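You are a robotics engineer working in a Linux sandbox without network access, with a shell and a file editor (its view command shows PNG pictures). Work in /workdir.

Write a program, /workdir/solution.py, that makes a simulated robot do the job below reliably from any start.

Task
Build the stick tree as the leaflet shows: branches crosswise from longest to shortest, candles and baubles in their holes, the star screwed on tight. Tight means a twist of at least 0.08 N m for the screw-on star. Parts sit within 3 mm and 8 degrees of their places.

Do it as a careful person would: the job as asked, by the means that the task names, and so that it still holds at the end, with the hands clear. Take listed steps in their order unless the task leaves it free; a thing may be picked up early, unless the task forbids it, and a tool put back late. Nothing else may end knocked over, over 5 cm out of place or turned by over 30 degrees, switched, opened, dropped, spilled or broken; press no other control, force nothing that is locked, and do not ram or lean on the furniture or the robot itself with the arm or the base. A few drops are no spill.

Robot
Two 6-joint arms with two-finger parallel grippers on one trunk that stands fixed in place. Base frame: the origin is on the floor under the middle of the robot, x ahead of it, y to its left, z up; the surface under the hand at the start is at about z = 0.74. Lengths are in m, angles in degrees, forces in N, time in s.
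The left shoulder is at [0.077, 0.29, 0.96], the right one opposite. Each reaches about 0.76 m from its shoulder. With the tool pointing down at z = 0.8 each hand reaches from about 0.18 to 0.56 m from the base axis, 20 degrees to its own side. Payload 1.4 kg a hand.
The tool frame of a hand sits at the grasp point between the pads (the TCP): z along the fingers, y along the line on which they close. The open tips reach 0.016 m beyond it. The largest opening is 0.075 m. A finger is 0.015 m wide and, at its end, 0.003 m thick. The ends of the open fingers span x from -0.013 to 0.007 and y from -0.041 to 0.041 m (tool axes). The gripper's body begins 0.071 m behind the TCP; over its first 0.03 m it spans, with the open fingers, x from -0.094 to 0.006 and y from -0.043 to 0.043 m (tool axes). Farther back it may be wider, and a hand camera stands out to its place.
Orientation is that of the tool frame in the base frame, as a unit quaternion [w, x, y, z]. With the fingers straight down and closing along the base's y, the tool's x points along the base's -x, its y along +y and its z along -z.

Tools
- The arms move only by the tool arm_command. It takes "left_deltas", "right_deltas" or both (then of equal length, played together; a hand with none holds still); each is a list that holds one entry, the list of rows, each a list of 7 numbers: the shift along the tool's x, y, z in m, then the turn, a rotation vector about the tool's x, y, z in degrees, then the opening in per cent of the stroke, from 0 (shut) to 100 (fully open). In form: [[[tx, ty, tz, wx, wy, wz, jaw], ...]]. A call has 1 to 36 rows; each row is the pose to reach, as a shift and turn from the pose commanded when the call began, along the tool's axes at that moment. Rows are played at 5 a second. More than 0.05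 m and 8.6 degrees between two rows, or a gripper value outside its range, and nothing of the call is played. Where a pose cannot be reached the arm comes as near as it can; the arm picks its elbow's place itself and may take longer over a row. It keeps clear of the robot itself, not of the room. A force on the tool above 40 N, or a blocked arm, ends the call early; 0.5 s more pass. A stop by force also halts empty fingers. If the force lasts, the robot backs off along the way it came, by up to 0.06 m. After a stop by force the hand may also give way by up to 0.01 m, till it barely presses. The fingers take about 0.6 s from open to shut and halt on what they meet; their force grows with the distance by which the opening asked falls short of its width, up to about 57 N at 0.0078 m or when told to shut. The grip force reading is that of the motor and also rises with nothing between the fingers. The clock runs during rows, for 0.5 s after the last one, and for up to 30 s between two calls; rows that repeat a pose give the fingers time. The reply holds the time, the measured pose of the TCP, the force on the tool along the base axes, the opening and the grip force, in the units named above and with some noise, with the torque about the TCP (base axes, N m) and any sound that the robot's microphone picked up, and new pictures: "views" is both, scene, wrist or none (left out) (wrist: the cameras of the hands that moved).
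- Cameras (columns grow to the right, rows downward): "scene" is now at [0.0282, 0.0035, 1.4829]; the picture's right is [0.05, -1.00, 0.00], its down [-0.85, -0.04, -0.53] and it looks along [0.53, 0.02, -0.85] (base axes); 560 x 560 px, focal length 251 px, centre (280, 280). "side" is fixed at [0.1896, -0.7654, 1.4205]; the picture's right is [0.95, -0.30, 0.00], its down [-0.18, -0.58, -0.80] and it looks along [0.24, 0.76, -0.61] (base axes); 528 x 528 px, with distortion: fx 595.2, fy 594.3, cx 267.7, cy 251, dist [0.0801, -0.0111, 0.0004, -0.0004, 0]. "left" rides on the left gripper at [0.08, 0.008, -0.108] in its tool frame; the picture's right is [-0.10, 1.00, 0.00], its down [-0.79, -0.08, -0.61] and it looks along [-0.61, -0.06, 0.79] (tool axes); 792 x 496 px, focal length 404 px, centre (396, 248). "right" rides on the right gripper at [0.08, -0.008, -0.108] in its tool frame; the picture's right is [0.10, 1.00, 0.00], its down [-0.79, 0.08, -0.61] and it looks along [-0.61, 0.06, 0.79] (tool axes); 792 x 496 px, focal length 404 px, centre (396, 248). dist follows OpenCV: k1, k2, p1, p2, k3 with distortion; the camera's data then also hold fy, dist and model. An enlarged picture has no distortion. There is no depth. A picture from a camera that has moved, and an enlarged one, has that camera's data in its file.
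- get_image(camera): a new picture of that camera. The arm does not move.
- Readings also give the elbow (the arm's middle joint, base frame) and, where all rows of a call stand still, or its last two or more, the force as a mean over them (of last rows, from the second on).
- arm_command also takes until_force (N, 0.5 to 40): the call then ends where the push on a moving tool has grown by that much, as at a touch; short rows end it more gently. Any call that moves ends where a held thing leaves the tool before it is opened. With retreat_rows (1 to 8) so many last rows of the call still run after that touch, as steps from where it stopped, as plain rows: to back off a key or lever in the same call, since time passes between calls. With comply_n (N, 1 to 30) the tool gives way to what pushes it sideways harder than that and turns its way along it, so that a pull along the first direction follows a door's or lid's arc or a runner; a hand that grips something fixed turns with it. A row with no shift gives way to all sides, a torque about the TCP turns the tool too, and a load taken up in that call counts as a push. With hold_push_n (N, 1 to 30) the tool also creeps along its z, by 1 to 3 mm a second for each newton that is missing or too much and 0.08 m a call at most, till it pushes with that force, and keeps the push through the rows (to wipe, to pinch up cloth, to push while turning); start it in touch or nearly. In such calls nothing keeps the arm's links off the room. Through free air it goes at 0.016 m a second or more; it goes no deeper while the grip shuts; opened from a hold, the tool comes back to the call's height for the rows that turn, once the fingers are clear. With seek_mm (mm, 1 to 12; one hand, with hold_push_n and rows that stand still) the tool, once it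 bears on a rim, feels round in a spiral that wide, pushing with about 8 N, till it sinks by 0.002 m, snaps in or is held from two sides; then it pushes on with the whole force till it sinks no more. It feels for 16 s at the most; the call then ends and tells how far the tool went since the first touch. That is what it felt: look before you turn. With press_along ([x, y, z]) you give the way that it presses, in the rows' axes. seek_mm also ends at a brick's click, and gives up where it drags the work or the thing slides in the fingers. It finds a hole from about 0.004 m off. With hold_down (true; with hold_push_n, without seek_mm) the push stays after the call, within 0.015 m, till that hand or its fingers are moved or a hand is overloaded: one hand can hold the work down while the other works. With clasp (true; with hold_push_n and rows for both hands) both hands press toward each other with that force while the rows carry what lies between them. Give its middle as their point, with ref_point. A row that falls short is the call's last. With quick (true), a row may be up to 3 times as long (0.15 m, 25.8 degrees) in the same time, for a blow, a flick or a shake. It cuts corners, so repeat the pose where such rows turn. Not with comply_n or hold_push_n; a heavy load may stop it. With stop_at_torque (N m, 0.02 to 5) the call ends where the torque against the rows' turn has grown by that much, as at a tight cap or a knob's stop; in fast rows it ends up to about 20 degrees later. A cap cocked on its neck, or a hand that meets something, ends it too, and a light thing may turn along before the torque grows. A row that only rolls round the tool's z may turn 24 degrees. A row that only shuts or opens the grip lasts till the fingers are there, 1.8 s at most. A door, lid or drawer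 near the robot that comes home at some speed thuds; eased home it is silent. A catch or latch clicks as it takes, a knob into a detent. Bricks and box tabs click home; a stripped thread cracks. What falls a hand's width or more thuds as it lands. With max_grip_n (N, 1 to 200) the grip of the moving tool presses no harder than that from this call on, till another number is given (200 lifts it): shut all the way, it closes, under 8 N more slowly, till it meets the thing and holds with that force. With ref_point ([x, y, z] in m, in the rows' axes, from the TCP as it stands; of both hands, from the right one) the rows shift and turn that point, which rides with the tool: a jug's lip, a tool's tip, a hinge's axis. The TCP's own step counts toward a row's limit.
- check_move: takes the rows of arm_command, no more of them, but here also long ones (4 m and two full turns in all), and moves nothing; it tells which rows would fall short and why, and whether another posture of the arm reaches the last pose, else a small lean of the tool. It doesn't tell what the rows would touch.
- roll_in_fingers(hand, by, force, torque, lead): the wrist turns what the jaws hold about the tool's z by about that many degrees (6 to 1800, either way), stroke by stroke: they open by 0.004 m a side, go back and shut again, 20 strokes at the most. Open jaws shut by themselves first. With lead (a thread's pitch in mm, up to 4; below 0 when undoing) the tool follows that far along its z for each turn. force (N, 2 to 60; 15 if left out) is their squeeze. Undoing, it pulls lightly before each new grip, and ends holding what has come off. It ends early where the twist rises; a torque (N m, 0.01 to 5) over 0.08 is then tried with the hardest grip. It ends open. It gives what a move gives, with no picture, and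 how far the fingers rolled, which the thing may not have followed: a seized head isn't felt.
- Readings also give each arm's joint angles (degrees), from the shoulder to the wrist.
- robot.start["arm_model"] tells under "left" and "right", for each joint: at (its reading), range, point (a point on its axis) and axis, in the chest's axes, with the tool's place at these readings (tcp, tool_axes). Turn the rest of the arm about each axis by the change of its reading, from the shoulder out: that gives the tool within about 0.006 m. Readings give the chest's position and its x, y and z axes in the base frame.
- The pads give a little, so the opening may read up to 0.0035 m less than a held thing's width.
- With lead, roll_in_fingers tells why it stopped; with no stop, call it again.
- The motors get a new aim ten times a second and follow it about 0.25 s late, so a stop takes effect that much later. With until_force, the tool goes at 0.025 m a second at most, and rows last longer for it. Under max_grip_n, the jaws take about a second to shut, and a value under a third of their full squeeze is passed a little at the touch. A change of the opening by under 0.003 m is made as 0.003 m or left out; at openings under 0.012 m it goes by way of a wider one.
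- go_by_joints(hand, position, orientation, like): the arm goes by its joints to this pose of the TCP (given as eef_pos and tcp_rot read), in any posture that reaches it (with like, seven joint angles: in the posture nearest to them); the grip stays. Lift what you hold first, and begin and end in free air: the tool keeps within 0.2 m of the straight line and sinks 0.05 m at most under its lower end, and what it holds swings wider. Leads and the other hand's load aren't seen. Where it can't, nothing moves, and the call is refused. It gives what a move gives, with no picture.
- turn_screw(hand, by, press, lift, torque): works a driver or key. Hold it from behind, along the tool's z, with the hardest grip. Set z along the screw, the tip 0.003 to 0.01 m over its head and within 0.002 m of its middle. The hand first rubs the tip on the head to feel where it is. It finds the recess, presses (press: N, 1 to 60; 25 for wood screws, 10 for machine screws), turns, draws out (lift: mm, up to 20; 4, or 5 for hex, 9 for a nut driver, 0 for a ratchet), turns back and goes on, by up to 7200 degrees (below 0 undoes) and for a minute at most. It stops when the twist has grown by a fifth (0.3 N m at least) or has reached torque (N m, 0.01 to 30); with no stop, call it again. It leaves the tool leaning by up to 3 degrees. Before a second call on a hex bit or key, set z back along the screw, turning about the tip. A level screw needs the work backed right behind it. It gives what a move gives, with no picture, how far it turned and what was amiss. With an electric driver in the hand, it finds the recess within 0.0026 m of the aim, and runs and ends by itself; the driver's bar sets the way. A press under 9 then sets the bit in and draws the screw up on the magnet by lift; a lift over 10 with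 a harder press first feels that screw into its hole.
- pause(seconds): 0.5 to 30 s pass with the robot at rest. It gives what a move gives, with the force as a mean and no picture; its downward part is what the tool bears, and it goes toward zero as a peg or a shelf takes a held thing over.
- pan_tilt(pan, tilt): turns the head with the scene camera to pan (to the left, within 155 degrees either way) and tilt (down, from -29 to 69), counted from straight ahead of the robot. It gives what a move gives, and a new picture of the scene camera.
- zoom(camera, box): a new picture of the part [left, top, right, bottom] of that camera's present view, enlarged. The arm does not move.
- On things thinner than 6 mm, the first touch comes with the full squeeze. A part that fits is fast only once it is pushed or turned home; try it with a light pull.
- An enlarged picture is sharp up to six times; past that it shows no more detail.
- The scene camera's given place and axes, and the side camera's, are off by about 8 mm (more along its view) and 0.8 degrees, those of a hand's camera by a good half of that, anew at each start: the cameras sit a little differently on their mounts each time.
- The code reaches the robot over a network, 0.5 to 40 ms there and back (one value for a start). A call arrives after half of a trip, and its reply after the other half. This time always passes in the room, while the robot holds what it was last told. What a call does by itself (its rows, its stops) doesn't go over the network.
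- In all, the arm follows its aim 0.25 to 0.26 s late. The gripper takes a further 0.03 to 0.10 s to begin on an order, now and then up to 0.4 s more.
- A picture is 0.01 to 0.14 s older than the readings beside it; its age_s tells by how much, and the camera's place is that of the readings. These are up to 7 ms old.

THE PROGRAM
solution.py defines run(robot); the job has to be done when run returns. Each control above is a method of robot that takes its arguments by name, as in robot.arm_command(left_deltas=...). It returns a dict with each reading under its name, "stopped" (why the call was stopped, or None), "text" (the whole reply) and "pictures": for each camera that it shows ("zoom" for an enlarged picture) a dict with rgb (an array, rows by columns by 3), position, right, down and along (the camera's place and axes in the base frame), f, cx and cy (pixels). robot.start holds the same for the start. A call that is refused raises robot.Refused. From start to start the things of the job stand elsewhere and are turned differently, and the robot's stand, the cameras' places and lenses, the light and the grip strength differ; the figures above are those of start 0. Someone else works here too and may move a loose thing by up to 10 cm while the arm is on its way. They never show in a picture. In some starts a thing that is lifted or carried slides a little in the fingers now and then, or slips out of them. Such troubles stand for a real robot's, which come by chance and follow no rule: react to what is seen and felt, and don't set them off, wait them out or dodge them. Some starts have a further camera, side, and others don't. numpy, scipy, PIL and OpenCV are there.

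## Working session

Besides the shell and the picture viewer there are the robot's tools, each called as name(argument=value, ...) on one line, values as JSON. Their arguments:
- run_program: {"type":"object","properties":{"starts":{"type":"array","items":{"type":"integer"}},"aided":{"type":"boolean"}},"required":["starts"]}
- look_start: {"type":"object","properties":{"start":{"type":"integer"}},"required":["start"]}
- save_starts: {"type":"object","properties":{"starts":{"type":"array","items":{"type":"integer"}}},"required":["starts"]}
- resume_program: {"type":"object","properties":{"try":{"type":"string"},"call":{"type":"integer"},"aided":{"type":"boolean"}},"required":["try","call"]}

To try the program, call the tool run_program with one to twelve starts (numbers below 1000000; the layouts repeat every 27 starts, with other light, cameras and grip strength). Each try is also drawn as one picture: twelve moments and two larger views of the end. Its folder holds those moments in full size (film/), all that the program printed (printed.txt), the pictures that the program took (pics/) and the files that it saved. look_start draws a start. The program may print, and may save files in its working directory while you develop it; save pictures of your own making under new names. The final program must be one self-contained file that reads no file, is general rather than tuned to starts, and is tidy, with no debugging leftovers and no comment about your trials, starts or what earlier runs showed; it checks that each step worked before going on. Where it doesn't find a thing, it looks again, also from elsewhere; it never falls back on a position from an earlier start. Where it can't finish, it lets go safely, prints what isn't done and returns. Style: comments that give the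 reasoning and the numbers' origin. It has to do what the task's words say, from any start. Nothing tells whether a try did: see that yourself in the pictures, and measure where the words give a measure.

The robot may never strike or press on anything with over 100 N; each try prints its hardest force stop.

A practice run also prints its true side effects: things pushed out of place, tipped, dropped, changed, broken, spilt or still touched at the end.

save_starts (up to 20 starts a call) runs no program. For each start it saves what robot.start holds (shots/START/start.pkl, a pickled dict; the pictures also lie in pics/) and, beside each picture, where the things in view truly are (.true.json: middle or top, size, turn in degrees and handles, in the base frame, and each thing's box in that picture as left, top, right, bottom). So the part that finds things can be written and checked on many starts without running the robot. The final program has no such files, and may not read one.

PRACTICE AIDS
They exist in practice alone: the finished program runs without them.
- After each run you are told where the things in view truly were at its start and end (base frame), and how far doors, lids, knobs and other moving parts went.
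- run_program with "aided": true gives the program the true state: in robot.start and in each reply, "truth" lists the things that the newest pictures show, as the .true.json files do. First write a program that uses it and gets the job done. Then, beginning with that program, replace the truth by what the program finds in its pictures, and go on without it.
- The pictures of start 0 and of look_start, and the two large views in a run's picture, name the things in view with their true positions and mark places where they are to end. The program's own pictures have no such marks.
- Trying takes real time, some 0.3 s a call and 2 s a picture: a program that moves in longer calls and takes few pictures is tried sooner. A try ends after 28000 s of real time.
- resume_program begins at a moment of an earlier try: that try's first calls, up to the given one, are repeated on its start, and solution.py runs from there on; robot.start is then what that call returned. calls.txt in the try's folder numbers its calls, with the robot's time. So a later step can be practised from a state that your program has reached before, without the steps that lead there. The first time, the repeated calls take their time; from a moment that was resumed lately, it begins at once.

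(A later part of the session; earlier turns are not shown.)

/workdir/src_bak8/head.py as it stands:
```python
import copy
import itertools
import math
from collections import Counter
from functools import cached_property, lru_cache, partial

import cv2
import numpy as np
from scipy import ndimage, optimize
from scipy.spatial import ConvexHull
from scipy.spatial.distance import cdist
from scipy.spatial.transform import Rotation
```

```bash
cd /workdir && cat src/head.py src/kin.py src/arm.py src/eye.py
```

```text
import copy
import itertools
import math
from collections import Counter
from contextlib import suppress
from functools import cached_property, lru_cache, partial

import cv2
import numpy as np
from scipy import ndimage, optimize
from scipy.spatial import ConvexHull
from scipy.spatial.distance import cdist
from scipy.spatial.transform import Rotation

# ---------------------------------------------------------------- poses

UP = np.array([0.0, 0.0, 1.0])
HANDS = ("left", "right")
SIDE = {"left": 1.0, "right": -1.0}
OTHER = {"left": "right", "right": "left"}


def unit(v):
    v = np.asarray(v, float)
    return v / np.linalg.norm(v)


def cross(a, b):
    """np.cross without its overhead."""
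    a, b = np.asarray(a), np.asarray(b)
    return a[..., [1, 2, 0]] * b[..., [2, 0, 1]] - a[..., [2, 0, 1]] * b[..., [1, 2, 0]]


def rot(vec):
    """Rotation matrix of a rotation vector in radians."""
    return cv2.Rodrigues(np.asarray(vec, float).reshape(3, 1))[0]


def rotvec(R):
    return Rotation.from_matrix(R).as_rotvec()


def rot_z(deg):
    return rot([0, 0, np.radians(deg)])


def pose(R=None, p=(0, 0, 0)):
    T = np.eye(4)
    if R is not None:
        T[:3, :3] = R
    T[:3, 3] = p
    return T


def inv(T):
    return pose(T[:3, :3].T, -T[:3, :3].T @ T[:3, 3])


def apply(T, pts):
    return np.asarray(pts, float) @ T[:3, :3].T + T[:3, 3]


def shifted(T, d):
    return pose(T[:3, :3], T[:3, 3] + np.asarray(d, float))


def turned(T, vec, about):
    """T turned by a rotation vector (base axes, radians) about a point."""
    R = rot(vec)
    return pose(R @ T[:3, :3], about + R @ (T[:3, 3] - about))


def gap(A, B):
    """Distance (m) and angle (degrees) between two poses."""
    return (float(np.linalg.norm(A[:3, 3] - B[:3, 3])),
            float(np.degrees(np.linalg.norm(rotvec(A[:3, :3].T @ B[:3, :3])))))


def difference(A, B):
    """The shift and turn (base axes) that take pose B to pose A."""
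    return np.concatenate([A[:3, 3] - B[:3, 3], rotvec(A[:3, :3] @ B[:3, :3].T)])


def blend(A, B, s):
    return pose(A[:3, :3] @ rot(s * rotvec(A[:3, :3].T @ B[:3, :3])), A[:3, 3] + s * (B[:3, 3] - A[:3, 3]))


def wrap(deg, period=360.0):
    return (deg + period / 2) % period - period / 2


def heading(v):
    return float(np.degrees(np.arctan2(v[1], v[0])))


def tool_axes(azimuth, pitch):
    """Fingers that close level and lean by `pitch` from straight down toward `azimuth`."""
    c, s = np.cos(np.radians(pitch)), np.sin(np.radians(pitch))
    return rot_z(azimuth) @ np.array([[-c, 0, s], [0, 1, 0], [-s, 0, -c]])


# ---------------------------------------------------------------- the arms' geometry
# Link sizes from robot.start["arm_model"]. Joint angles are in radians and, for both arms alike,
# zero with the upper arm upright, the forearm level and the fingers straight down.

SHOULDER_X, SHOULDER_Y, SHOULDER_Z, SHOULDER_OUT = 0.06, 0.30, 0.96, 0.02
UPPER_ARM, FOREARM, WRIST = 0.264, (0.245, 0.060), 0.074
TCP_ASIDE, TCP_AHEAD = 0.044, 0.1663
JOINT_LOW = np.radians([-148, -88, -85, -178, -88, -118])
JOINT_HIGH = np.radians([148, 118, 88, -2, 88, 118])
FOREARM_LENGTH = float(np.hypot(*FOREARM))
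FOREARM_RISE = float(np.arctan2(FOREARM[1], FOREARM[0]))


def chain(hand, q):
    """The tool's pose, and a point on and the direction of each joint's axis."""
    points, axes = np.empty((6, 3)), np.empty((6, 3))
    p, R = np.array([SHOULDER_X, SIDE[hand] * SHOULDER_Y, SHOULDER_Z]), np.eye(3)
    links = (((0, 0, 0), (0, 0, 1)), ((SHOULDER_OUT, 0, 0), (0, 1, 0)), ((0, 0, UPPER_ARM), (0, -1, 0)),
             ((FOREARM[0], 0, FOREARM[1]), (0, 1, 0)), ((0, 0, -WRIST), (1, 0, 0)), ((0, 0, 0), (0, 0, 1)))
    for i, (step, axis) in enumerate(links):
        p = p + R @ step
        points[i], axes[i] = p, R @ axis
        R = R @ rot(np.multiply(axis, q[i]))
    T = pose(R @ np.diag([-1.0, 1.0, -1.0]), p + R @ (-TCP_ASIDE, 0, -TCP_AHEAD))
    return T, points, axes


def forward(hand, q):
    return chain(hand, q)[0]


def inverse(hand, T):
    """Joint angles for a tool pose (elbow up), or None beyond the arm's length."""
    x, z = T[:3, 0], T[:3, 2]
    w = T[:3, 3] - TCP_ASIDE * x - TCP_AHEAD * z - (SHOULDER_X, SIDE[hand] * SHOULDER_Y, SHOULDER_Z)
    q1 = math.atan2(w[1], w[0])
    c, s = math.cos(q1), math.sin(q1)
    z_out, z_side = c * z[0] + s * z[1], -s * z[0] + c * z[1]
    q5 = math.asin(max(-1.0, min(1.0, z_side)))
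    lean = math.atan2(-z_out, -z[2])
    r = math.hypot(w[0], w[1]) - SHOULDER_OUT + WRIST * math.sin(lean)
    h = w[2] + WRIST * math.cos(lean)
    d = math.hypot(r, h)
    if not 0.06 < d < UPPER_ARM + FOREARM_LENGTH:
        return None
    at_shoulder = math.acos((UPPER_ARM ** 2 + d * d - FOREARM_LENGTH ** 2) / (2 * UPPER_ARM * d))
    at_elbow = math.acos((UPPER_ARM ** 2 + FOREARM_LENGTH ** 2 - d * d) / (2 * UPPER_ARM * FOREARM_LENGTH))
    q2 = math.atan2(r, h) - at_shoulder
    q3 = at_elbow - math.pi / 2 - FOREARM_RISE
    ahead = np.array([c * math.cos(lean), s * math.cos(lean), -math.sin(lean)])
    q6 = math.atan2(x @ cross(z, ahead), -(x @ ahead))
    return np.array([q1, q2, q3, lean - q2 + q3, q5, q6])


def elbow_bend(q):
    return 90 - math.degrees(FOREARM_RISE + q[2])


def room_in_joints(q):
    """Degrees left to the nearest joint limit; below 0 out of reach. Within 12 degrees of straight the
    elbow has only 3 mm of reach in hand, so that counts as its limit."""
    if q is None:
        return -90.0
    return min(math.degrees(np.minimum(q - JOINT_LOW, JOINT_HIGH - q).min()), elbow_bend(q) - 12)


def jacobian(hand, q):
    """Shift (rows 0-2) and turn (rows 3-5) of the tool in base axes for each joint."""
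    T, points, axes = chain(hand, q)
    return np.vstack([cross(axes, T[:3, 3] - points).T, axes.T])
# ---------------------------------------------------------------- where an arm truly is

# The readings miss the true hand by degrees. Pictures of known things show that this model leaves about
# 0.4 mm: its terms, with the mean and spread that they have before the first picture.
OFFSET, SAG, LASH, BASE, MOUNT = (slice(6 * i, 6 * i + 6) for i in range(5))
MODEL_MEAN = np.concatenate([
    np.radians([0, 0.25, -0.1, 0, 0, 0]),                      # zero of each joint
    np.radians([0, 0.04, 0.02, 0.62, 1.0, 0.3]),               # its give for each N m of weight
    np.radians([-0.17, -0.06, -0.02, -0.04, -0.07, -0.06]),    # half its backlash
    np.zeros(3), np.radians([0, -0.9, 0]),                     # the shoulder's place and tilt
    [0.0001, -0.0005, -0.0003], np.zeros(3)])                  # the camera on the hand, beyond its fit to the fingers
MODEL_SPREAD = np.concatenate([
    np.radians([1.0, 0.6, 0.7, 2.2, 2.0, 2.5]), np.radians([0.001, 0.03, 0.06, 0.2, 0.5, 0.3]),
    np.radians([0.02, 0.02, 0.02, 0.02, 0.03, 0.02]), [0.011, 0.008, 0.003], np.radians([0.2, 0.4, 0.01]),
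    [0.0003] * 3, np.radians([0.1] * 3)])
UNMODELLED = np.radians([0.035, 0.02, 0.02, 0.04, 0.05, 0.05])
# A joint comes to rest behind its command. The terms of that lag in degrees, as fitted to some hundred moves,
# and their spread from one robot to the next.
LAG_MEAN, LAG_SPREAD = np.radians([
    ([0.34, 0.26, 0.84, 0.49, 0.49, 0.54], [0.08, 0.15, 0.15, 0.1, 0.1, 0.1]),      # friction
    ([0, 0.096, 0, 0.45, 1.3, 0], [0.001, 0.015, 0.02, 0.1, 0.3, 0.001]),           # more of it for each N m of weight
    ([0, 0.03, 0.08, 0.055, 0.1, 0.06], [0.01, 0.02, 0.03, 0.03, 0.03, 0.03]),      # and for each degree of the last row
    ([0, -0.1, 0.49, 0, 0, 0], [0.03, 0.1, 0.15, 0.08, 0.05, 0.05]),                # a bias
    ([0, 0, 0.057, 0, -0.2, 0], [0.001, 0.015, 0.03, 0.1, 0.2, 0.001]),             # more of it for each N m
    ([0] * 6, [0.08, 0.12, 0.15, 0.12, 0.1, 0.1]),                                  # what holds only here, going up
    ([0] * 6, [0.08, 0.12, 0.15, 0.12, 0.1, 0.1]),                                  # and going down
]).transpose(1, 0, 2).reshape(2, -1)
NEARBY = slice(30, 42)
SCATTER = np.array([0.0007] * 3 + [0.0014] * 3)  # m and radians by which the same command lands differently each time
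STIFFNESS = np.array([80, 80, 80, 10, 10, 10])  # N m for each radian that a joint lies behind its command
DENSITY = 550  # of wood, for the weight of what is held


def read_pose(reply, hand):
    w, x, y, z = reply[hand + "_tcp_rot"]
    return pose(Rotation.from_quat([x, y, z, w]).as_matrix(), reply[hand + "_eef_pos"])


def nearest_angles(hand, T, q):
    """Joint angles that suit both a pose, read to 0.05 mm and 0.04 degrees, and angles read to 0.03 degrees."""
    weight = np.array([10, 10, 10, 0.7, 0.7, 0.7])
    A = jacobian(hand, q) * weight[:, None]
    return q + np.linalg.solve(A.T @ A + np.eye(6), A.T @ (weight * difference(T, forward(hand, q))))


def read_angles(reply, hand):
    a = reply[hand + "_joint angles"]  # of seven joints; the third is not there
    q = (-SIDE[hand] * a[0], a[1], 90 - a[3], a[4] - 90, SIDE[hand] * (a[5] - 90), SIDE[hand] * a[6])
    return nearest_angles(hand, read_pose(reply, hand), np.radians(q))


def weight_on_joints(hand, q):
    """The torque (N m) of the links' rough weights about each joint."""
    T, points, axes = chain(hand, q)
    torque = np.zeros(6)
    for mass, centre, joints in ((1.0, (points[1] + points[2]) / 2, 2), (1.6, 0.45 * points[2] + 0.55 * points[3], 3),
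                                 (0.5, points[4], 4), (0.8, apply(T, (-0.04, 0, -0.11)), 6)):
        lever = centre - points[:joints]
        torque[:joints] += 9.81 * mass * (lever[:, 0] * axes[:joints, 1] - lever[:, 1] * axes[:joints, 0])
    return torque


def spread_at(point):
    """Turns a shift and a turn about the origin into the shift at `point` and that turn."""
    M = np.eye(6)
    M[:3, 3:] = cross(np.eye(3), point).T
    return M


class Arm:
    """One arm: its motors' angles, and the model that tells from them where the hand truly is."""

    def __init__(self, hand, start):
        self.hand = hand
        self.read = read_angles(start, hand)
        self.aim, self.adrift = self.read.copy(), True  # the commanded angles, and whether they are only roughly known
        self.lash = np.zeros(6)  # -1 to 1: the side of its backlash at which each joint lies
        self.lag, self.lag_doubt = LAG_MEAN.copy(), np.diag(LAG_SPREAD ** 2)
        self.opening = self.jaw = FULL_OPENING  # as measured and as commanded
        self.camera_mount = self.told_mount = inv(read_pose(start, hand)) @ told_pose(start["pictures"][hand])
        self.model, self.doubt = MODEL_MEAN.copy(), np.diag(MODEL_SPREAD ** 2)
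        self.shoulder = np.array([SHOULDER_X, SIDE[hand] * SHOULDER_Y, SHOULDER_Z])
        self.body_margin = 0.010  # the robot asks for 5 mm, and the commands lead the arm
        self.held = self.grip = None  # a part in the fingers, and its pose in the tool's frame
        self.adopt()

    def adopt(self):
        base, mount = self.model[BASE], self.model[MOUNT]
        self.base = shifted(turned(np.eye(4), base[3:], self.shoulder), base[:3])
        self.from_base = inv(self.base)
        self.mount = self.camera_mount @ pose(rot(mount[3:]), mount[:3])

    def error(self, q, lash=0.0):
        return self.model[OFFSET] + self.model[SAG] * weight_on_joints(self.hand, q) + self.model[LASH] * lash

    @property
    def q(self):
        """The true joint angles; all plans are made in these."""
        return self.read + self.error(self.read, self.lash)

    def motors(self, q):
        return q - self.error(q - self.model[OFFSET])

    def lag_terms(self, going, q, step):
        weight, speed = weight_on_joints(self.hand, q), np.minimum(np.degrees(abs(step)), 3)
        terms = going, going * abs(weight), going * speed, 1, weight, going > 0, going < 0
        return np.hstack([np.diag(term * np.ones(6)) for term in terms])

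    def lead(self, going, q, step=0.0):
        """How far the command has to lead each joint to move it down (-1) or up (1), or to let it rest (0)."""
        lead = self.lag_terms(going, q, step) @ self.lag
        if self.held:
            T, points, axes = chain(self.hand, q)
            centre = apply(T @ self.grip, self.held.shape.bounds[0])
            lead += 9.81 * DENSITY * self.held.shape.volume * cross(axes, centre - points)[:, 2] / STIFFNESS
        return lead

    def scatter(self, q):
        """The covariance with which the joints' commands land."""
        spread = np.linalg.pinv(jacobian(self.hand, q), 0.01) * SCATTER
        return spread @ spread.T + np.radians(0.05) ** 2 * np.eye(6)

    def learn_lag(self, going, way, step):
        """A Kalman step from where the joints came to rest after a way through free air, `way` radians long."""
        keep = np.ones(len(self.lag))
        keep[NEARBY] = math.exp(-0.03 - way)
        self.lag *= keep
        self.lag_doubt = np.outer(keep, keep) * self.lag_doubt + np.diag((1 - keep ** 2) * LAG_SPREAD ** 2)
        q, moving = self.q, going != 0
        H = self.lag_terms(going, q, step)[moving]
        news = (self.aim - self.read - self.lead(going, q, step))[moving]
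        spread = H @ self.lag_doubt @ H.T + self.scatter(q)[np.ix_(moving, moving)]
        if news @ np.linalg.solve(spread, news) < 40:  # else the hand has met something
            gain = self.lag_doubt @ H.T @ np.linalg.inv(spread)
            self.lag, self.lag_doubt = self.lag + gain @ news, self.lag_doubt - gain @ H @ self.lag_doubt

    def tool(self, q=None):
        return self.base @ forward(self.hand, self.q if q is None else q)

    def solve(self, T):
        return inverse(self.hand, self.from_base @ T)

    def solve_near(self, T, point=(0, 0, 0)):
        """At the end of the arm's reach the tool leans about one of its points; each degree gains up to 3 mm."""
        axis = unit(cross(T[:3, 2], T[:3, 3] - self.shoulder))
        for lean in np.radians(np.arange(0, 4.1, 0.5)):
            q = self.solve(turned(T, lean * axis, apply(T, point)))
            if q is not None and elbow_bend(q) > 15:
                break
        return q

    def room(self, q):
        """Degrees left to the nearest joint limit, or millimetres to where the robot would stop for its own body."""
        if q is None:
            return -90.0
        room = room_in_joints(q - self.model[OFFSET])
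        if room > -5 and forward(self.hand, q)[0, 3] < BODY_CORNER[0] + 0.22:
            beads = moved_beads(forward(self.hand, self.motors(q)), hand_beads(self.hand, 0.045))
            room = min(room, 1000 * (gap_to_body(beads) - self.body_margin))
        return room

    def carried(self, opening=None, held=True):
        """The beads of the hand, and of what it holds, in the tool's frame."""
        beads = hand_beads(self.hand, self.opening if opening is None else opening)
        return np.vstack([beads, moved_beads(self.grip, self.held.shape.beads)]) if held and self.held else beads

    def beads(self, q=None, carried=None):
        return moved_beads(self.base, arm_beads(self.hand, self.q if q is None else q,
                                                self.carried() if carried is None else carried))

    def moved(self, path, read):
        """Follow the backlash along the way that the motors went."""
        for a, b in zip([self.read] + path, path + [read]):
            self.lash = np.clip(self.lash - (b - a) / np.minimum(self.model[LASH], -2e-4), -1, 1)
        self.read = read

    def camera_terms(self):
        """The camera's pose, its change with the model's terms, and the spread that the model leaves."""
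        q = self.q
        tool = self.tool(q)
        T = tool @ self.mount
        joints = spread_at(T[:3, 3] - tool[:3, 3]) @ jacobian(self.hand, q)
        H = np.hstack([joints, joints * weight_on_joints(self.hand, self.read), joints * self.lash,
                       spread_at(T[:3, 3] - self.shoulder), np.kron(np.eye(2), T[:3, :3])])
        return T, H, joints * UNMODELLED ** 2 @ joints.T + np.diag([1e-4 ** 2] * 3 + [2e-4 ** 2] * 3)

    def camera(self):
        T, H, rest = self.camera_terms()
        return Thing(None, T, H @ self.doubt @ H.T + rest, self.hand)

    def learn(self, camera):
        """A Kalman step from a fitted camera. The fit began with this model's doubt, which is taken out again."""
        T, H, rest = self.camera_terms()
        before = H @ self.doubt @ H.T + rest
        gain = self.doubt @ H.T @ np.linalg.inv(before)
        self.model = self.model + gain @ difference(camera.T, T)
        self.doubt = self.doubt - gain @ (before - camera.covariance) @ gain.T
        self.adopt()
def finger_outline(opening):
    """The edges of both fingers as the hand's own camera sees them (tool frame), fitted to many pictures."""
    outer = np.array([(2.1, 5.3, 15.9), (4.9, 7.8, -11.1), (4.6, 18.9, -37)]) / 1000 + (0, opening / 2, 0)
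    inner = np.array([(-6.5, 0.4, 16.1), (-20.3, 0.7, 2.3), (-47.9, 2.5, -29)]) / 1000 + (0, opening / 2, 0)
    s = Shape()
    for k in (-1, 1):
        A, B = outer * (1, k, 1), inner * (1, k, 1)
        for i in range(2):
            s.edge(A[i], A[i + 1], (1, 0, 0), unit((-1, k, 0)), "black")
            s.edge(B[i], B[i + 1], (0, -k, 0), unit((-1, 0, 1)), "black")
        tip = np.array([A[0, 0], k * (opening / 2 + 0.0003), A[0, 2]])
        s.edge(tip, B[0], (0, -k, 0), (0, 0, 1), "black", weight=0.5)
        s.edge(tip, A[0], (1, 0, 0), (0, 0, 1), "black")
    return s
```

```bash
cd /workdir && cat src/rig.py src/handle.py
```

```text
# ---------------------------------------------------------------- moving and looking


# How far a held part may lie from where it was last seen, in the tool's axes: the pads keep it centred and aligned.
GRIPPED = ((0.0015, 0.0005, 0.0015), (1, 2, 1))
SLIDING = ((0.005, 0.0005, 0.005), (1.5, 5, 1.5))


class Trouble(Exception):
    """A step did not go as it was planned."""


def in_axes(R, covariance):
    """A covariance of shift and turn, turned by R."""
    M = np.kron(np.eye(2), R)
    return M @ doubt_matrix(covariance) @ M.T


class Rig:
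    """The robot, with what is known of its arms and of the table."""

    def __init__(self, robot):
        self.robot = robot
        self.arms = {hand: Arm(hand, robot.start) for hand in HANDS}
        self.rng = np.random.default_rng(1)
        self.bench = self.head = self.head_lens = self.views = None

    def other(self, arm):
        return self.arms[OTHER[arm.hand]]

    def note(self, reply, moved=None, path=()):
        for arm in self.arms.values():
            if arm.hand + "_eef_pos" in reply:
                arm.moved(list(path) if arm is moved else [], read_angles(reply, arm.hand))
                arm.opening = max(0.0, reply[arm.hand + "_gripper_width"])
        return reply

    def anchor(self, arm, aim):
        """Rows count from the commanded pose, which only this call sets outright."""
        T = forward(arm.hand, np.clip(aim, JOINT_LOW + 0.01, JOINT_HIGH - 0.01))
        x, y, z, w = Rotation.from_matrix(T[:3, :3]).as_quat().tolist()
        self.note(self.robot.go_by_joints(hand=arm.hand, position=T[:3, 3].tolist(), orientation=[w, x, y, z]))
        arm.aim, arm.adrift = inverse(arm.hand, T), False

    def play(self, arm, aims, jaw=None, **options):
        """Command these motor angles, a row each."""
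        arm.jaw = arm.jaw if jaw is None else min(jaw, FULL_OPENING)
        rows, last = [], arm.aim
        for aim in aims:
            aim = np.clip(aim, JOINT_LOW + 0.003, JOINT_HIGH - 0.003)
            far, turn = gap(forward(arm.hand, last), forward(arm.hand, aim))
            n = 1 + int(max(far / 0.047, turn / 8.0))  # under the limits for a row
            rows += [last + (aim - last) * (i + 1) / n for i in range(n)]
            last = aim
        for chunk in (rows[i:i + 36] for i in range(0, len(rows), 36)):
            back, deltas, path = inv(forward(arm.hand, arm.aim)), [], [arm.read]
            down, up = (arm.lead(going, chunk[-1]) for going in (-1, 1))
            for aim in chunk:
                D = back @ forward(arm.hand, aim)
                deltas.append([*D[:3, 3].tolist(), *np.degrees(rotvec(D[:3, :3])).tolist(), 100 * arm.jaw / FULL_OPENING])
                path.append(np.clip(path[-1], aim - up, aim - down))
            reply = self.robot.arm_command(**{arm.hand + "_deltas": [deltas]}, **options)
            # Over a long way the rows tell best how a joint came to rest; over a short one the readings do.
            path = np.where(np.ptp(path, axis=0) > 0.02, np.array(path) - path[-1] + read_angles(reply, arm.hand), arm.read)
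            self.note(reply, arm, path)
            arm.body_margin += 0.003 * ("robot's body" in reply["text"])
            arm.aim = chunk[-1]
            self.check(reply)
        return reply

    def check(self, reply):
        """A call that ends early leaves both arms commanded to about where they are."""
        cut_short = reply["stopped"] or "out of reach" in reply["text"]
        for arm in self.arms.values() if cut_short else ():
            arm.aim, arm.adrift = arm.read.copy(), True
        for arm in self.arms.values():
            if arm.held and arm.opening < 0.003:  # no part is thinner than its stem, 6 mm
                name, arm.held = arm.held.name, None
                raise Trouble(f"the {name} slipped out of the fingers")
        if cut_short:
            raise Trouble(reply["stopped"] or "an arm fell short")

    def glide(self, arm, path, free=True, **options):
        """Follow true joint angles, a row each, with the command leading each joint by its lag. The wrist is slow
        and needs two more rows at the end. A move that is `free` of all touch shows how large the lags are."""
        start = turning = arm.q
        going, aims, steps = np.zeros(6), [], np.diff([start] + path, axis=0)
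        for q, step in zip(path, steps):
            way = np.sign(q - turning) * (abs(q - turning) > 0.002)
            going = np.where(way != 0, way, going)
            turning = np.where((q - turning) * going > 0, q, turning)
            aims.append(arm.motors(q) - arm.model[LASH] * np.where(going != 0, going, arm.lash) + arm.lead(going, q, step))
        reply = self.play(arm, aims + 2 * aims[-1:], **options)
        if free:
            # A joint that had hardly any way to go at the end may not have moved at all.
            run_up = ((path[-1] - np.array([start] + path)[-5:]) * going).max(0)
            going = going * (run_up > 1.5 * np.sqrt(np.diag(arm.scatter(arm.q))))
            arm.lash = np.where(going != 0, going, arm.lash)
            DEV.log.note('lag', hand=arm.hand, going=going, q=arm.q, lag=arm.aim - arm.read, told=arm.lead(going, arm.q, steps[-1]), way=abs(arm.q - start).max(), last=steps[-1], held=arm.held and arm.held.name, load=arm.lead(going, arm.q) - arm.lag_terms(going, arm.q, 0.0) @ arm.lag)
            arm.learn_lag(going, abs(arm.q - start).max(), steps[-1])
        return reply

    def obstacles(self, arm, but=()):
        return Solids(self.bench.things(but) + self.bench.room, self.other(arm).beads())

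    def travel(self, arm, goal, jaw=None):
        """Go through free air to true joint angles, the slower the closer things are."""
        solids = Solids(self.bench.things() + self.bench.room + [self.bench.carpet], self.other(arm).beads())
        carried = arm.carried(None if jaw is None else max(jaw, arm.opening))
        way = None
        unsure = math.sqrt(np.trace(arm.camera().doubt[:3, :3]))
        for margin, tries in ((0.022, 120), (0.01, 300), (0.004, 600)):
            way = way or find_way(arm, carried, goal, solids, margin + unsure, tries, self.rng)
        if way is None:
            raise Trouble(f"no free way for the {arm.hand} arm")
        path, step = [], 0.008
        for a, b in zip(way, way[1:]):
            s = 0.0
            while s < 1:
                beads = arm.beads(a + s * (b - a), carried)
                rate = max(100 * np.linalg.norm(arm.beads(a + (s + 0.01) * (b - a), carried) - beads, axis=1).max(), 1e-6)
                step = min(0.045, step + 0.015, 0.006 + 0.6 * max(solids.gap(beads), 0), 0.01 + 0.5 * (1 - s) * rate)
                s = min(1.0, s + step / rate)
                path.append(a + s * (b - a))
        self.glide(arm, path, jaw=jaw)
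        DEV.say('travel', arm.hand, len(path), 'rows, miss', (difference(arm.tool(), arm.tool(goal))[:3] * 1000).round(1), np.degrees(arm.q - goal).round(2), arm.held and arm.held.name)

    def line(self, arm, T, step=0.01, **options):
        """Take the tool straight to a pose."""
        start = arm.tool()
        far, turn = gap(start, T)
        n = 1 + int(max(far, turn / 400) / step)
        path = [arm.solve_near(blend(start, T, (i + 1) / n)) for i in range(n)]
        if min(arm.room(q) for q in path) < -5:
            raise Trouble(f"a straight way is out of the {arm.hand} arm's reach")
        return self.glide(arm, path, **options)

    def run_up(self, arm, q, away=UP):
        """A small step back from joint angles q, toward `away`, from which every joint has a way to go.

        Each command lands with a scatter that the joints share. It cancels at the tool only if all of them
        move; with one of them stuck, the others put the tool some millimetres off."""
        J = jacobian(arm.hand, q)
        steps = np.random.default_rng(0).normal(size=(3000, 6)) * (1, 1, 1, 2, 2, 2) + (*away, 0, 0, 0)
        backs = steps @ np.linalg.pinv(J, 0.01).T
        backs *= (2.2 * np.sqrt(np.diag(arm.scatter(q))) / abs(backs)).max(1, keepdims=True)
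        steps = backs @ J.T
        along = np.maximum(steps[:, :3] @ away, 0.001)
        aside = np.linalg.norm(steps[:, :3] - along[:, None] * away, axis=1)
        return backs[np.argmin(aside + 0.25 * along + 0.05 * np.linalg.norm(steps[:, 3:], axis=1))]

    def settle(self, arm, T, point=(0, 0, 0), within=(0.001, 0.001, 0.001), tries=6, away=UP):
        """Bring a point of the tool to where it is at pose T, by the readings, in as many short run-ups as
        it takes. Returns what is still missing."""
        q = arm.solve_near(T, point)
        if arm.room(q) < -5:
            raise Trouble(f"a pose is out of the {arm.hand} arm's reach")
        back = q + self.run_up(arm, q, away)
        for attempt in range(tries + 1):
            miss = apply(T, point) - apply(arm.tool(), point)
            DEV.say('   settle', (miss * 1000).round(1), 'back', (difference(arm.tool(back), T)[:3] * 1000).round(1) if not attempt else '')
            blocked = attempt > 0 and miss @ away < -0.008
            if attempt == tries or blocked or (abs(miss) < within).all() and gap(arm.tool(q), arm.tool())[1] < 1.2:
                return miss
            self.glide(arm, [back, back, q])

    def set_jaw(self, arm, *openings, **options):
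        """Take the jaws through these openings, a row each."""
        rows = [[0, 0, 0, 0, 0, 0, 100 * min(1.0, max(0.0, opening / FULL_OPENING))] for opening in openings]
        arm.jaw = rows[-1][6] / 100 * FULL_OPENING
        self.check(self.note(self.robot.arm_command(**{arm.hand + "_deltas": [rows]}, **options)))

    def covers(self, cameras=None):
        return [Cover(arm.beads(carried=arm.carried(held=False)), 0.002, (cameras or {}).get(arm.hand))
                for arm in self.arms.values()]

    def hand_picture(self, arm):
        picture = self.robot.get_image(camera=arm.hand)["pictures"][arm.hand]
        arm.moved([], nearest_angles(arm.hand, told_pose(picture) @ inv(arm.told_mount), arm.read))
        return picture

    def head_view(self, points, size=None):
        """An enlarged picture from the head that holds the points, stitched from several if need be."""
        f, centre, width = self.head_lens
        local = apply(inv(self.head.T), points)
        uv = centre + f * local[:, :2] / local[:, 2:]
        size = size or int(np.clip(np.ptp(uv, axis=0).max(), width / 6 + 1, width))
        edges = []
        for low, high in zip(np.clip(uv.min(0), 0, width), np.clip(uv.max(0), 0, width)):
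            n = max(1, int(np.ceil((high - low - 12) / (size - 10))))
            starts = np.linspace(low, high - size, n) if n > 1 else np.array([(low + high - size) / 2])
            edges.append(np.clip(starts, 0, width - size).astype(int).tolist())
        pictures = [self.robot.zoom(camera="scene", box=[x, y, x + size, y + size])["pictures"]["zoom"]
                    for x, y in itertools.product(*edges)]
        return View(stitched(pictures), self.head)

    def find_held(self, arm, views, others):
        """A part may have slid between the pads, and pivoted about the line on which they close."""
        tool, best = arm.tool(), None
        views = [view.fixed() for view in views]
        for pivot in (None, 0, 7, -7, 15, -15, 25, -25, 40, -40):
            T = tool @ turned(arm.grip, (0, np.radians(pivot or 0), 0), np.array([0, 0, 0.008]))
            guess = Thing(arm.held.shape, T, in_axes(tool[:3, :3], GRIPPED if pivot is None else SLIDING))
            traces = fit([(view, guess) for view in views], others, 0 if pivot is None else 0.008, (3, 2, 1.2), 5)
            score = agreement(traces) * min(1, sum(t.n for t in traces) / 30)
            if best is None or score > best[0] + 0.04:
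                best = score, guess.T
            if best[0] > 0.82:
                break
        DEV.say('   held', arm.held.name, '%.2f' % best[0], pivot, (difference(inv(tool) @ best[1], arm.grip) * 1000).round(1))
        return best[1]

    def look(self, arms, head_at=None):
        """Fit all that the hands' cameras show, and the head's around `head_at`: the arms' models, the parts and
        what is held are brought up to date."""
        pictures = [self.hand_picture(arm) for arm in arms]
        cameras = {hand: arm.camera() for hand, arm in self.arms.items()}
        views = [View(picture, cameras[arm.hand]) for arm, picture in zip(arms, pictures)]
        if head_at is not None:
            views.append(self.head_view(head_at + 0.1 * np.array([(0, -1, 0.3), (0, 1, -1)])))
        self.views, holders = views, [arm for arm in self.arms.values() if arm.held]
        covers = self.covers(cameras) + self.bench.room[1:]
        for arm in holders:
            arm.held.T = self.find_held(arm, views, self.bench.things() + covers)
            arm.held.carrier, arm.held.doubt = cameras[arm.hand], in_axes(arm.tool()[:3, :3], GRIPPED)
        things = self.bench.things() + [arm.held for arm in holders]
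        before = [t.T for t in things]
        pairs = [(view, t) for view in views for t in things if view.shows(t)]
        unsure = max(leeway(view, self.bench.fixed[0]) for view in views) > 0.008
        traces = fit(pairs, things + covers, None, (5, 4, 2, 1.2) if unsure else (3, 1.8, 1.2))
        trusted = all(agreement([t for t in traces if t.view is view]) > 0.45 for view in views[:len(arms)])
        for thing, T in zip(things, before):
            own = [t for t in traces if t.thing is thing]
            thing.seen, thing.score = sum(t.n for t in own), agreement(own)
            if thing.carrier is None and thing.doubt is not None:
                if surprise(thing, T) > 25:
                    thing.score = 0.0
                if trusted and thing.score > 0.65:
                    thing.doubt = thing.covariance + doubt_matrix(FLAT_DRIFT if thing is self.bench.foot else DRIFT)
                else:
                    thing.T = T
        for arm in holders:
            if arm.held.score > 0.4:
                arm.grip = arm.mount @ inv(cameras[arm.hand].T) @ arm.held.T
            arm.held.carrier = None
        for arm in arms if trusted else ():
            if hasattr(cameras[arm.hand], "covariance"):
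                arm.learn(cameras[arm.hand])
        for view, thing in pairs if trusted else ():
            if thing.found_from is not None:
                self.bench.weigh_postures(view.fixed(), thing, covers + [arm.held for arm in holders])
        DEV.look(self, views, traces)
        return trusted
# ---------------------------------------------------------------- taking parts up and setting them down

LIFT = 0.033  # clears all that lies on the table, and keeps a branch below the tree's lowest
JUST_OVER = 0.024  # this far back from a hold the fingertips are clear of the part
ORNAMENTS = ("candle", "bauble")


def hole_spot(name, T, solids):
    """A hole in which an ornament ends at pose T. It is let go a little higher, and slides down the rest."""
    return Spot(name, [T @ pose(None, h * UP) for h in (0.003, 0.007)], 0.018, solids, True)


def first(results):
    return next(filter(None, results), None)


def lies(thing):
    return thing.name in ORNAMENTS and thing.T[2, 2] < 0.8


class Handler(Scout):
    """Moves single parts."""

    def solids(self, but=(), more=()):
        """For each hand, what it has to keep off while the other is parked."""
        things = self.bench.things(but) + self.bench.room + list(more)
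        return {hand: Solids(things, self.other(arm).beads(self.other(arm).solve(PARKED[OTHER[hand]])))
                for hand, arm in self.arms.items()}

    def touched(self):
        """The tree may have shifted."""
        self.bench.foot.doubt = SLID
        for thing in self.bench.built:
            thing.doubt = TOUCHED

    def where_it_lies(self, thing, but=(), more=()):
        """The spot for taking a part. A branch that lies aslant on the board's edge may be taken as if it lay flatter."""
        roll = math.degrees(math.atan2(thing.T[2, 1], thing.T[2, 2])) if thing.name.startswith("branch") else 0
        lift = LIFT + (0.012 if thing.name == "rod" else 0)
        rolls = np.linspace(0, -wrap(roll, 90), 1 + int(abs(wrap(roll, 90)) / 8))
        return Spot(thing.name, [thing.T @ pose(rot([np.radians(a), 0, 0])) for a in rolls], lift,
                    self.solids([thing, *but], more))

    def see_close(self, arm, thing):
        """Measure a part that a hand is about to take; someone may have moved it."""
        before = thing.T
        self.look([arm])
        DEV.say('pick', thing.name, 'score %.2f seen %d' % (thing.score, thing.seen), 'moved %.4f %.1f' % gap(thing.T, before), 'up %.2f' % thing.T[2, 2])
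        if thing.score <= 0.65:
            self.bench.loose.remove(thing)
            raise Trouble(f"the {thing.name} is not where it was")
        return abs(apply(thing.T, thing.shape.beads[:, :3]) - apply(before, thing.shape.beads[:, :3])).max()

    def pick(self, thing, reach):
        arm, hold = reach.arm, reach.hold
        self.park(self.other(arm))
        for _ in range(3):
            thing.T = min((thing.T @ turn for turn in twins(thing.name)), key=lambda T: gap(T, reach.T)[1])
            thing.doubt, grasp = FOUND, inv(thing.T) @ reach.T @ hold.T
            self.travel(arm, arm.solve(stand_off(thing.T @ grasp)), reach.opening)
            if self.see_close(arm, thing) < 0.004:
                break
            reach = self.where_it_lies(thing).cheapest(arm, hold, MEASURED)
            if reach is None:
                raise Trouble(f"the {thing.name} lies otherwise than it seemed")
        else:
            raise Trouble(f"the {thing.name} does not keep still")
        pads, aside = (0, 0, 0.008), max(0.0015, reach.play / 2)
        for attempt in range(3):
            self.line(arm, stand_off(thing.T @ grasp, JUST_OVER), 0.008, free=not attempt)
            self.see_close(arm, thing)
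            tool = thing.T @ grasp
            self.settle(arm, stand_off(tool, JUST_OVER), pads, (aside, aside, 0.003), 3, way_out(tool))
            self.line(arm, stand_off(tool, 0.005), 0.007)
            miss = self.settle(arm, tool, pads, (0.0015,) * 3, 6, way_out(tool))
            DEV.say('at grip', (miss * 1000).round(1), 'opening', arm.opening, 'asked', arm.jaw)
            thing.doubt = FOUND
            if np.linalg.norm(miss) < 0.005:
                break
        else:
            raise Trouble(f"the fingers do not get round the {thing.name}")
        self.bench.loose.remove(thing)
        thing.found_from, thing.votes = None, 0.0
        self.set_jaw(arm, hold.width + 0.002, hold.width - 0.002, 0, 0)
        DEV.say('gripped', arm.opening, hold.width)
        if not 0.8 < (arm.opening + 0.001) / hold.width < 1.25:
            self.set_jaw(arm, reach.opening, reach.opening)
            raise Trouble(f"the fingers missed the {thing.name}")
        # The pads draw the part to the middle between them, and square it unless it catches on its edges.
        square = hold.T if arm.opening < hold.width + 0.0005 else grasp
        arm.held, arm.grip = thing, shifted(inv(square), (inv(arm.tool()) @ thing.T @ grasp)[:3, 3] * (1, 0, 1))
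        self.line(arm, shifted(arm.tool(), reach.lift * UP), 0.007)
        self.look([arm])
        DEV.say('lifted %.2f' % thing.score, thing.seen, 'grip off', (difference(arm.grip, inv(hold.T)) * 1000).round(1))

    def present_hold(self, arm):
        back = inv(arm.grip)
        return Hold(back[:3, :3], back[:3, 3], np.zeros(3), arm.opening + 0.001, 0)  # the pads give a millimetre

    def carry(self, arm, spot):
        """Bring what a hand holds over a spot, and return the Reach there. The part may slide on the way, so
        it arrives well above the spot if there is room, and is measured again."""
        for _ in range(3):
            reach, grip = spot.cheapest(arm, self.present_hold(arm), MEASURED), arm.grip
            if reach is None:
                break
            above = [arm.solve(shifted(reach.T, (reach.lift + h) * UP) @ inv(grip)) for h in (0.023, 0.013, 0.006, 0)]
            self.travel(arm, next((q for q in above if arm.room(q) > 2 and self.obstacles(arm).gap(arm.beads(q)) > 0.006), above[-1]))
            self.look([arm])
            far, turn = gap(grip, arm.grip)
            DEV.say('carried', arm.held.name, 'score %.2f' % arm.held.score, 'slid %.4f %.1f' % (far, turn), 'cost %.1f' % reach.cost, 'play', reach.play)
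            if far < 0.004 and turn < 4:
                return reach
        raise Trouble(f"the {arm.held.name} sits badly in the fingers")

    def let_go(self, reach):
        arm = reach.arm
        thing, arm.held = arm.held, None
        self.set_jaw(arm, reach.hold.width - 0.002, reach.opening, reach.opening)
        self.line(arm, stand_off(arm.tool()), 0.008)
        return thing

    def watch(self, arm, tools, points):
        """Bring the other hand's camera to where it sees the points from another side, clear of an arm that is
        to pass through the poses `tools`. Returns the hands that see."""
        watcher, way = self.other(arm), [arm.solve(T) for T in tools] + [arm.q]
        carried = arm.carried(min(FULL_OPENING, arm.opening + 0.016))
        swept = np.vstack([arm.beads(q, carried) for q in way if q is not None]) + (0, 0, 0, 0.008)
        across = tools[0][:3, 1]
        q = self.viewpoint(watcher, points, lambda sight: 0.2 * (0.3 + abs(unit(sight) @ across)) / np.linalg.norm(sight), swept)
        if q is None:
            return [arm]
        self.travel(watcher, q, FULL_OPENING)
        return [arm, watcher]

    def line_up(self, arm, want, within, eyes, carrier):
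        """Bring what a hand holds to the pose that the function `want` gives, which goes by the part `carrier`."""
        for attempt in range(7):
            self.look(*eyes)
            miss = difference(want(), arm.held.T)
            DEV.say('line up', arm.held.name, 'score %.2f %d on %.2f %d' % (arm.held.score, arm.held.seen, carrier.score, carrier.seen), (miss[:3] * 1000).round(2), np.degrees(miss[3:]).round(1))
            if min(arm.held.score, carrier.score) < 0.5:
                raise Trouble(f"the {arm.held.name} or the {carrier.name} is not where it should be")
            if (abs(miss[:3]) < within).all() and np.linalg.norm(miss[3:]) < 0.03:
                return
            goal = want() @ inv(arm.held.T) @ arm.tool()
            if np.linalg.norm(miss[:3]) > 0.005 or np.linalg.norm(miss[3:]) > 0.03:
                self.line(arm, goal, 0.006)
            self.settle(arm, goal, arm.grip[:3, 3], np.multiply(within, 0.8), 3)

    def stick_in(self, arm, spot, carrier, local, depth=STEM_LENGTH):
        """Set a stem into a hole, or the star's sleeve over its stud, and keep hold of it. `local` is the part's
        pose there in the frame of the part `carrier`. Returns the Reach, and the eyes that watch."""
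        thing, from_seat = arm.held, inv(carrier.T @ local)
        reach = self.carry(arm, spot)
        turn, release = pose(rot_z(heading((from_seat @ reach.T)[:3, 0]))), (from_seat @ reach.T)[2, 3]

        def over(height):
            return carrier.T @ local @ pose(None, height * UP) @ turn

        eyes = self.watch(arm, reach.tools(), [over(h)[:3, 3] for h in (0.014, 0.02, 0.033)]), None
        for attempt in range(8):
            # The chamfer finds the hole from 1.3 mm off. In one short step from there it has no time to stray.
            self.line_up(arm, lambda: over(depth + 0.0035), (0.0006, 0.0006, 0.0015), eyes, carrier)
            self.line(arm, over(depth - 0.0045) @ inv(arm.grip), free=False)
            self.touched()
            self.look(*eyes)
            tip = (inv(over(0)) @ thing.T)[:3, 3]
            DEV.say('tip', (tip * 1000).round(1), 'scores %.2f %.2f' % (thing.score, carrier.score), 'carrier', (carrier.T[2, :2] * 1000).round(), heading(carrier.T[:, 0]))
            if min(thing.score, carrier.score) > 0.5 and tip[2] < depth - 0.002 and np.linalg.norm(tip[:2]) < 0.0016:
                break
            self.line(arm, shifted(arm.tool(), 0.011 * UP), 0.006, free=False)
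            self.touched()
        else:
            raise Trouble(f"the {thing.name} does not find its hole")
        self.line(arm, over(release) @ inv(arm.grip), 0.004, free=False)
        self.touched()
        return reach, eyes

    def free_poses(self, thing):
        """Poses in which a part could rest clear of the others, each with the rack in whose hole it would stand,
        or None on the board or the table."""
        bench = self.bench
        near = Solids(bench.loose + bench.room[1:])
        for rack, T in bench.rack_holes() if thing.name in ORNAMENTS else ():
            if near.gap(moved_beads(T, thing.shape.beads)) > 0.012:
                yield T, rack
        near = Solids([t for t in bench.things([thing]) if t.name != "board"])
        for attempt in range(6000):
            R, height = (np.eye(3), 0.0) if thing.name == "bauble" and attempt % 2 else resting(thing.name)
            p = np.array([self.rng.uniform(0.22, 0.58), self.rng.uniform(-0.38, 0.38), 0])
            T = pose(rot_z(self.rng.uniform(0, 360)) @ R)
            T[:3, 3] = p + (bench.floor(p) + height) * UP - T[:3, :3] @ thing.shape.bounds[0] * (1, 1, 0)
            beads = moved_beads(T, thing.shape.beads)
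            x, y, _ = apply(inv(bench.frame), beads[:, :3]).T
            if -0.15 < x.min() and x.max() < 0.13 and abs(y).max() < 0.4 and near.gap(beads) > (0.025 if attempt < 1500 else 0.012):
                yield T, None

    def resting_spot(self, thing, T, rack):
        solids = self.solids([thing])
        if rack:
            return hole_spot(thing.name, T, solids)
        return Spot(thing.name, [shifted(T, h * UP) for h in (0, 0.003)], LIFT, solids)

    def put_down(self, arm, T, rack):
        """Leave what a hand holds at one of its free poses."""
        thing, spot = arm.held, self.resting_spot(arm.held, T, rack)
        if rack:
            reach, _ = self.stick_in(arm, spot, rack, inv(rack.T) @ T)
        else:
            reach = self.carry(arm, spot)
            self.line(arm, shifted(reach.T, 0.006 * UP) @ inv(arm.grip), 0.008)
            self.line(arm, shifted(reach.T, -0.002 * UP) @ inv(arm.grip), 0.003, free=False)
        self.let_go(reach)
        thing.T, thing.doubt = pose(reach.T[:3, :3], T[:3, 3]), SEATED if rack else FOUND
        thing.found_from = arm.camera().p if thing.name == "bauble" and not rack else None
        self.bench.loose.append(thing)
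        self.look([arm])
        DEV.say('put down', thing.name, 'score %.2f' % thing.score, 'off %.4f %.1f' % gap(thing.T, reach.T), 'rack' if rack else '')

    def plan_shift(self, thing, goals, but=(), more=(), anyhow=False):
        """The part, a Reach at it, and a free pose for it from where one hold will bring it to one of the spots `goals`,
        once the things `but` are gone and `more` have come. With `anyhow` the pose need not be such a one."""
        arms, here, found = self.arms.values(), self.where_it_lies(thing), []
        if best_move(arms, here) is None:
            return None
        goals = [(goal, best[0] + 5) for goal in goals if (best := best_move(arms, goal))]
        for T, rack in itertools.islice(self.free_poses(thing), 150):
            now = best_move(arms, here, self.resting_spot(thing, T, rack))
            there = now and self.where_it_lies(part(thing.name, T), [thing, *but], more)
            later = now and first(best_move(arms, goal, there, limit=limit) for goal, limit in goals)
            if later or now and anyhow:
                # An ornament is safest in a hole, and much easier to set into the tree if it stands than if it lies.
                extra = 10 * (rack is None) + 10 * (T[2, 2] < 0.8)
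                found.append((now[0] + (later[0] if later else 100) + extra, now[1], T, rack))
                if sum(cost < 100 for cost, *_ in found) == 4:
                    break
        return (thing, *min(found, key=lambda f: f[0])[1:]) if found else None

    def shift(self, thing, take, T, rack):
        DEV.say('shift', thing.name, take.arm.hand, thing.p.round(3), T[:3, 3].round(3), 'rack' if rack else '')
        self.pick(thing, take)
        self.put_down(take.arm, T, rack)

    def draw_back(self, arm):
        """Get a hand clear of what it may touch: straight up with a part, and else back along the fingers."""
        solids = self.obstacles(arm)
        if arm.held:
            beads = moved_beads(arm.tool() @ arm.grip, arm.held.shape.beads)
            height = next((h for h in np.arange(0, 0.2, 0.005) if solids.gap(beads + (0, 0, h, 0)) > 0.005), 0)
            if height:
                self.line(arm, shifted(arm.tool(), (height + 0.005) * UP), 0.006, free=False)
        elif gap(arm.tool(), PARKED[arm.hand])[0] > 0.04:
            if arm.jaw < arm.opening - 0.002:
                self.set_jaw(arm, *3 * [arm.opening + 0.008], max_grip_n=200)
            q = arm.solve(stand_off(arm.tool()))
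            if arm.room(q) > 0 and solids.gap(arm.beads(q)) > min(0.015, solids.gap(arm.beads())):
                self.line(arm, arm.tool(q), 0.008, free=False)

    def empty_hands(self):
        for arm in self.arms.values():
            with suppress(Trouble):  # the search for a free way may still get it out
                self.draw_back(arm)
        for arm in self.arms.values():
            if arm.held:
                self.park(self.other(arm))
                self.look([arm])
                for T, rack in itertools.islice(self.free_poses(arm.held), 300):
                    if self.resting_spot(arm.held, T, rack).cheapest(arm, self.present_hold(arm), 0.75 * MEASURED):
                        self.put_down(arm, T, rack)
                        break
                else:
                    raise Trouble(f"there is no place for the {arm.held.name}")
```

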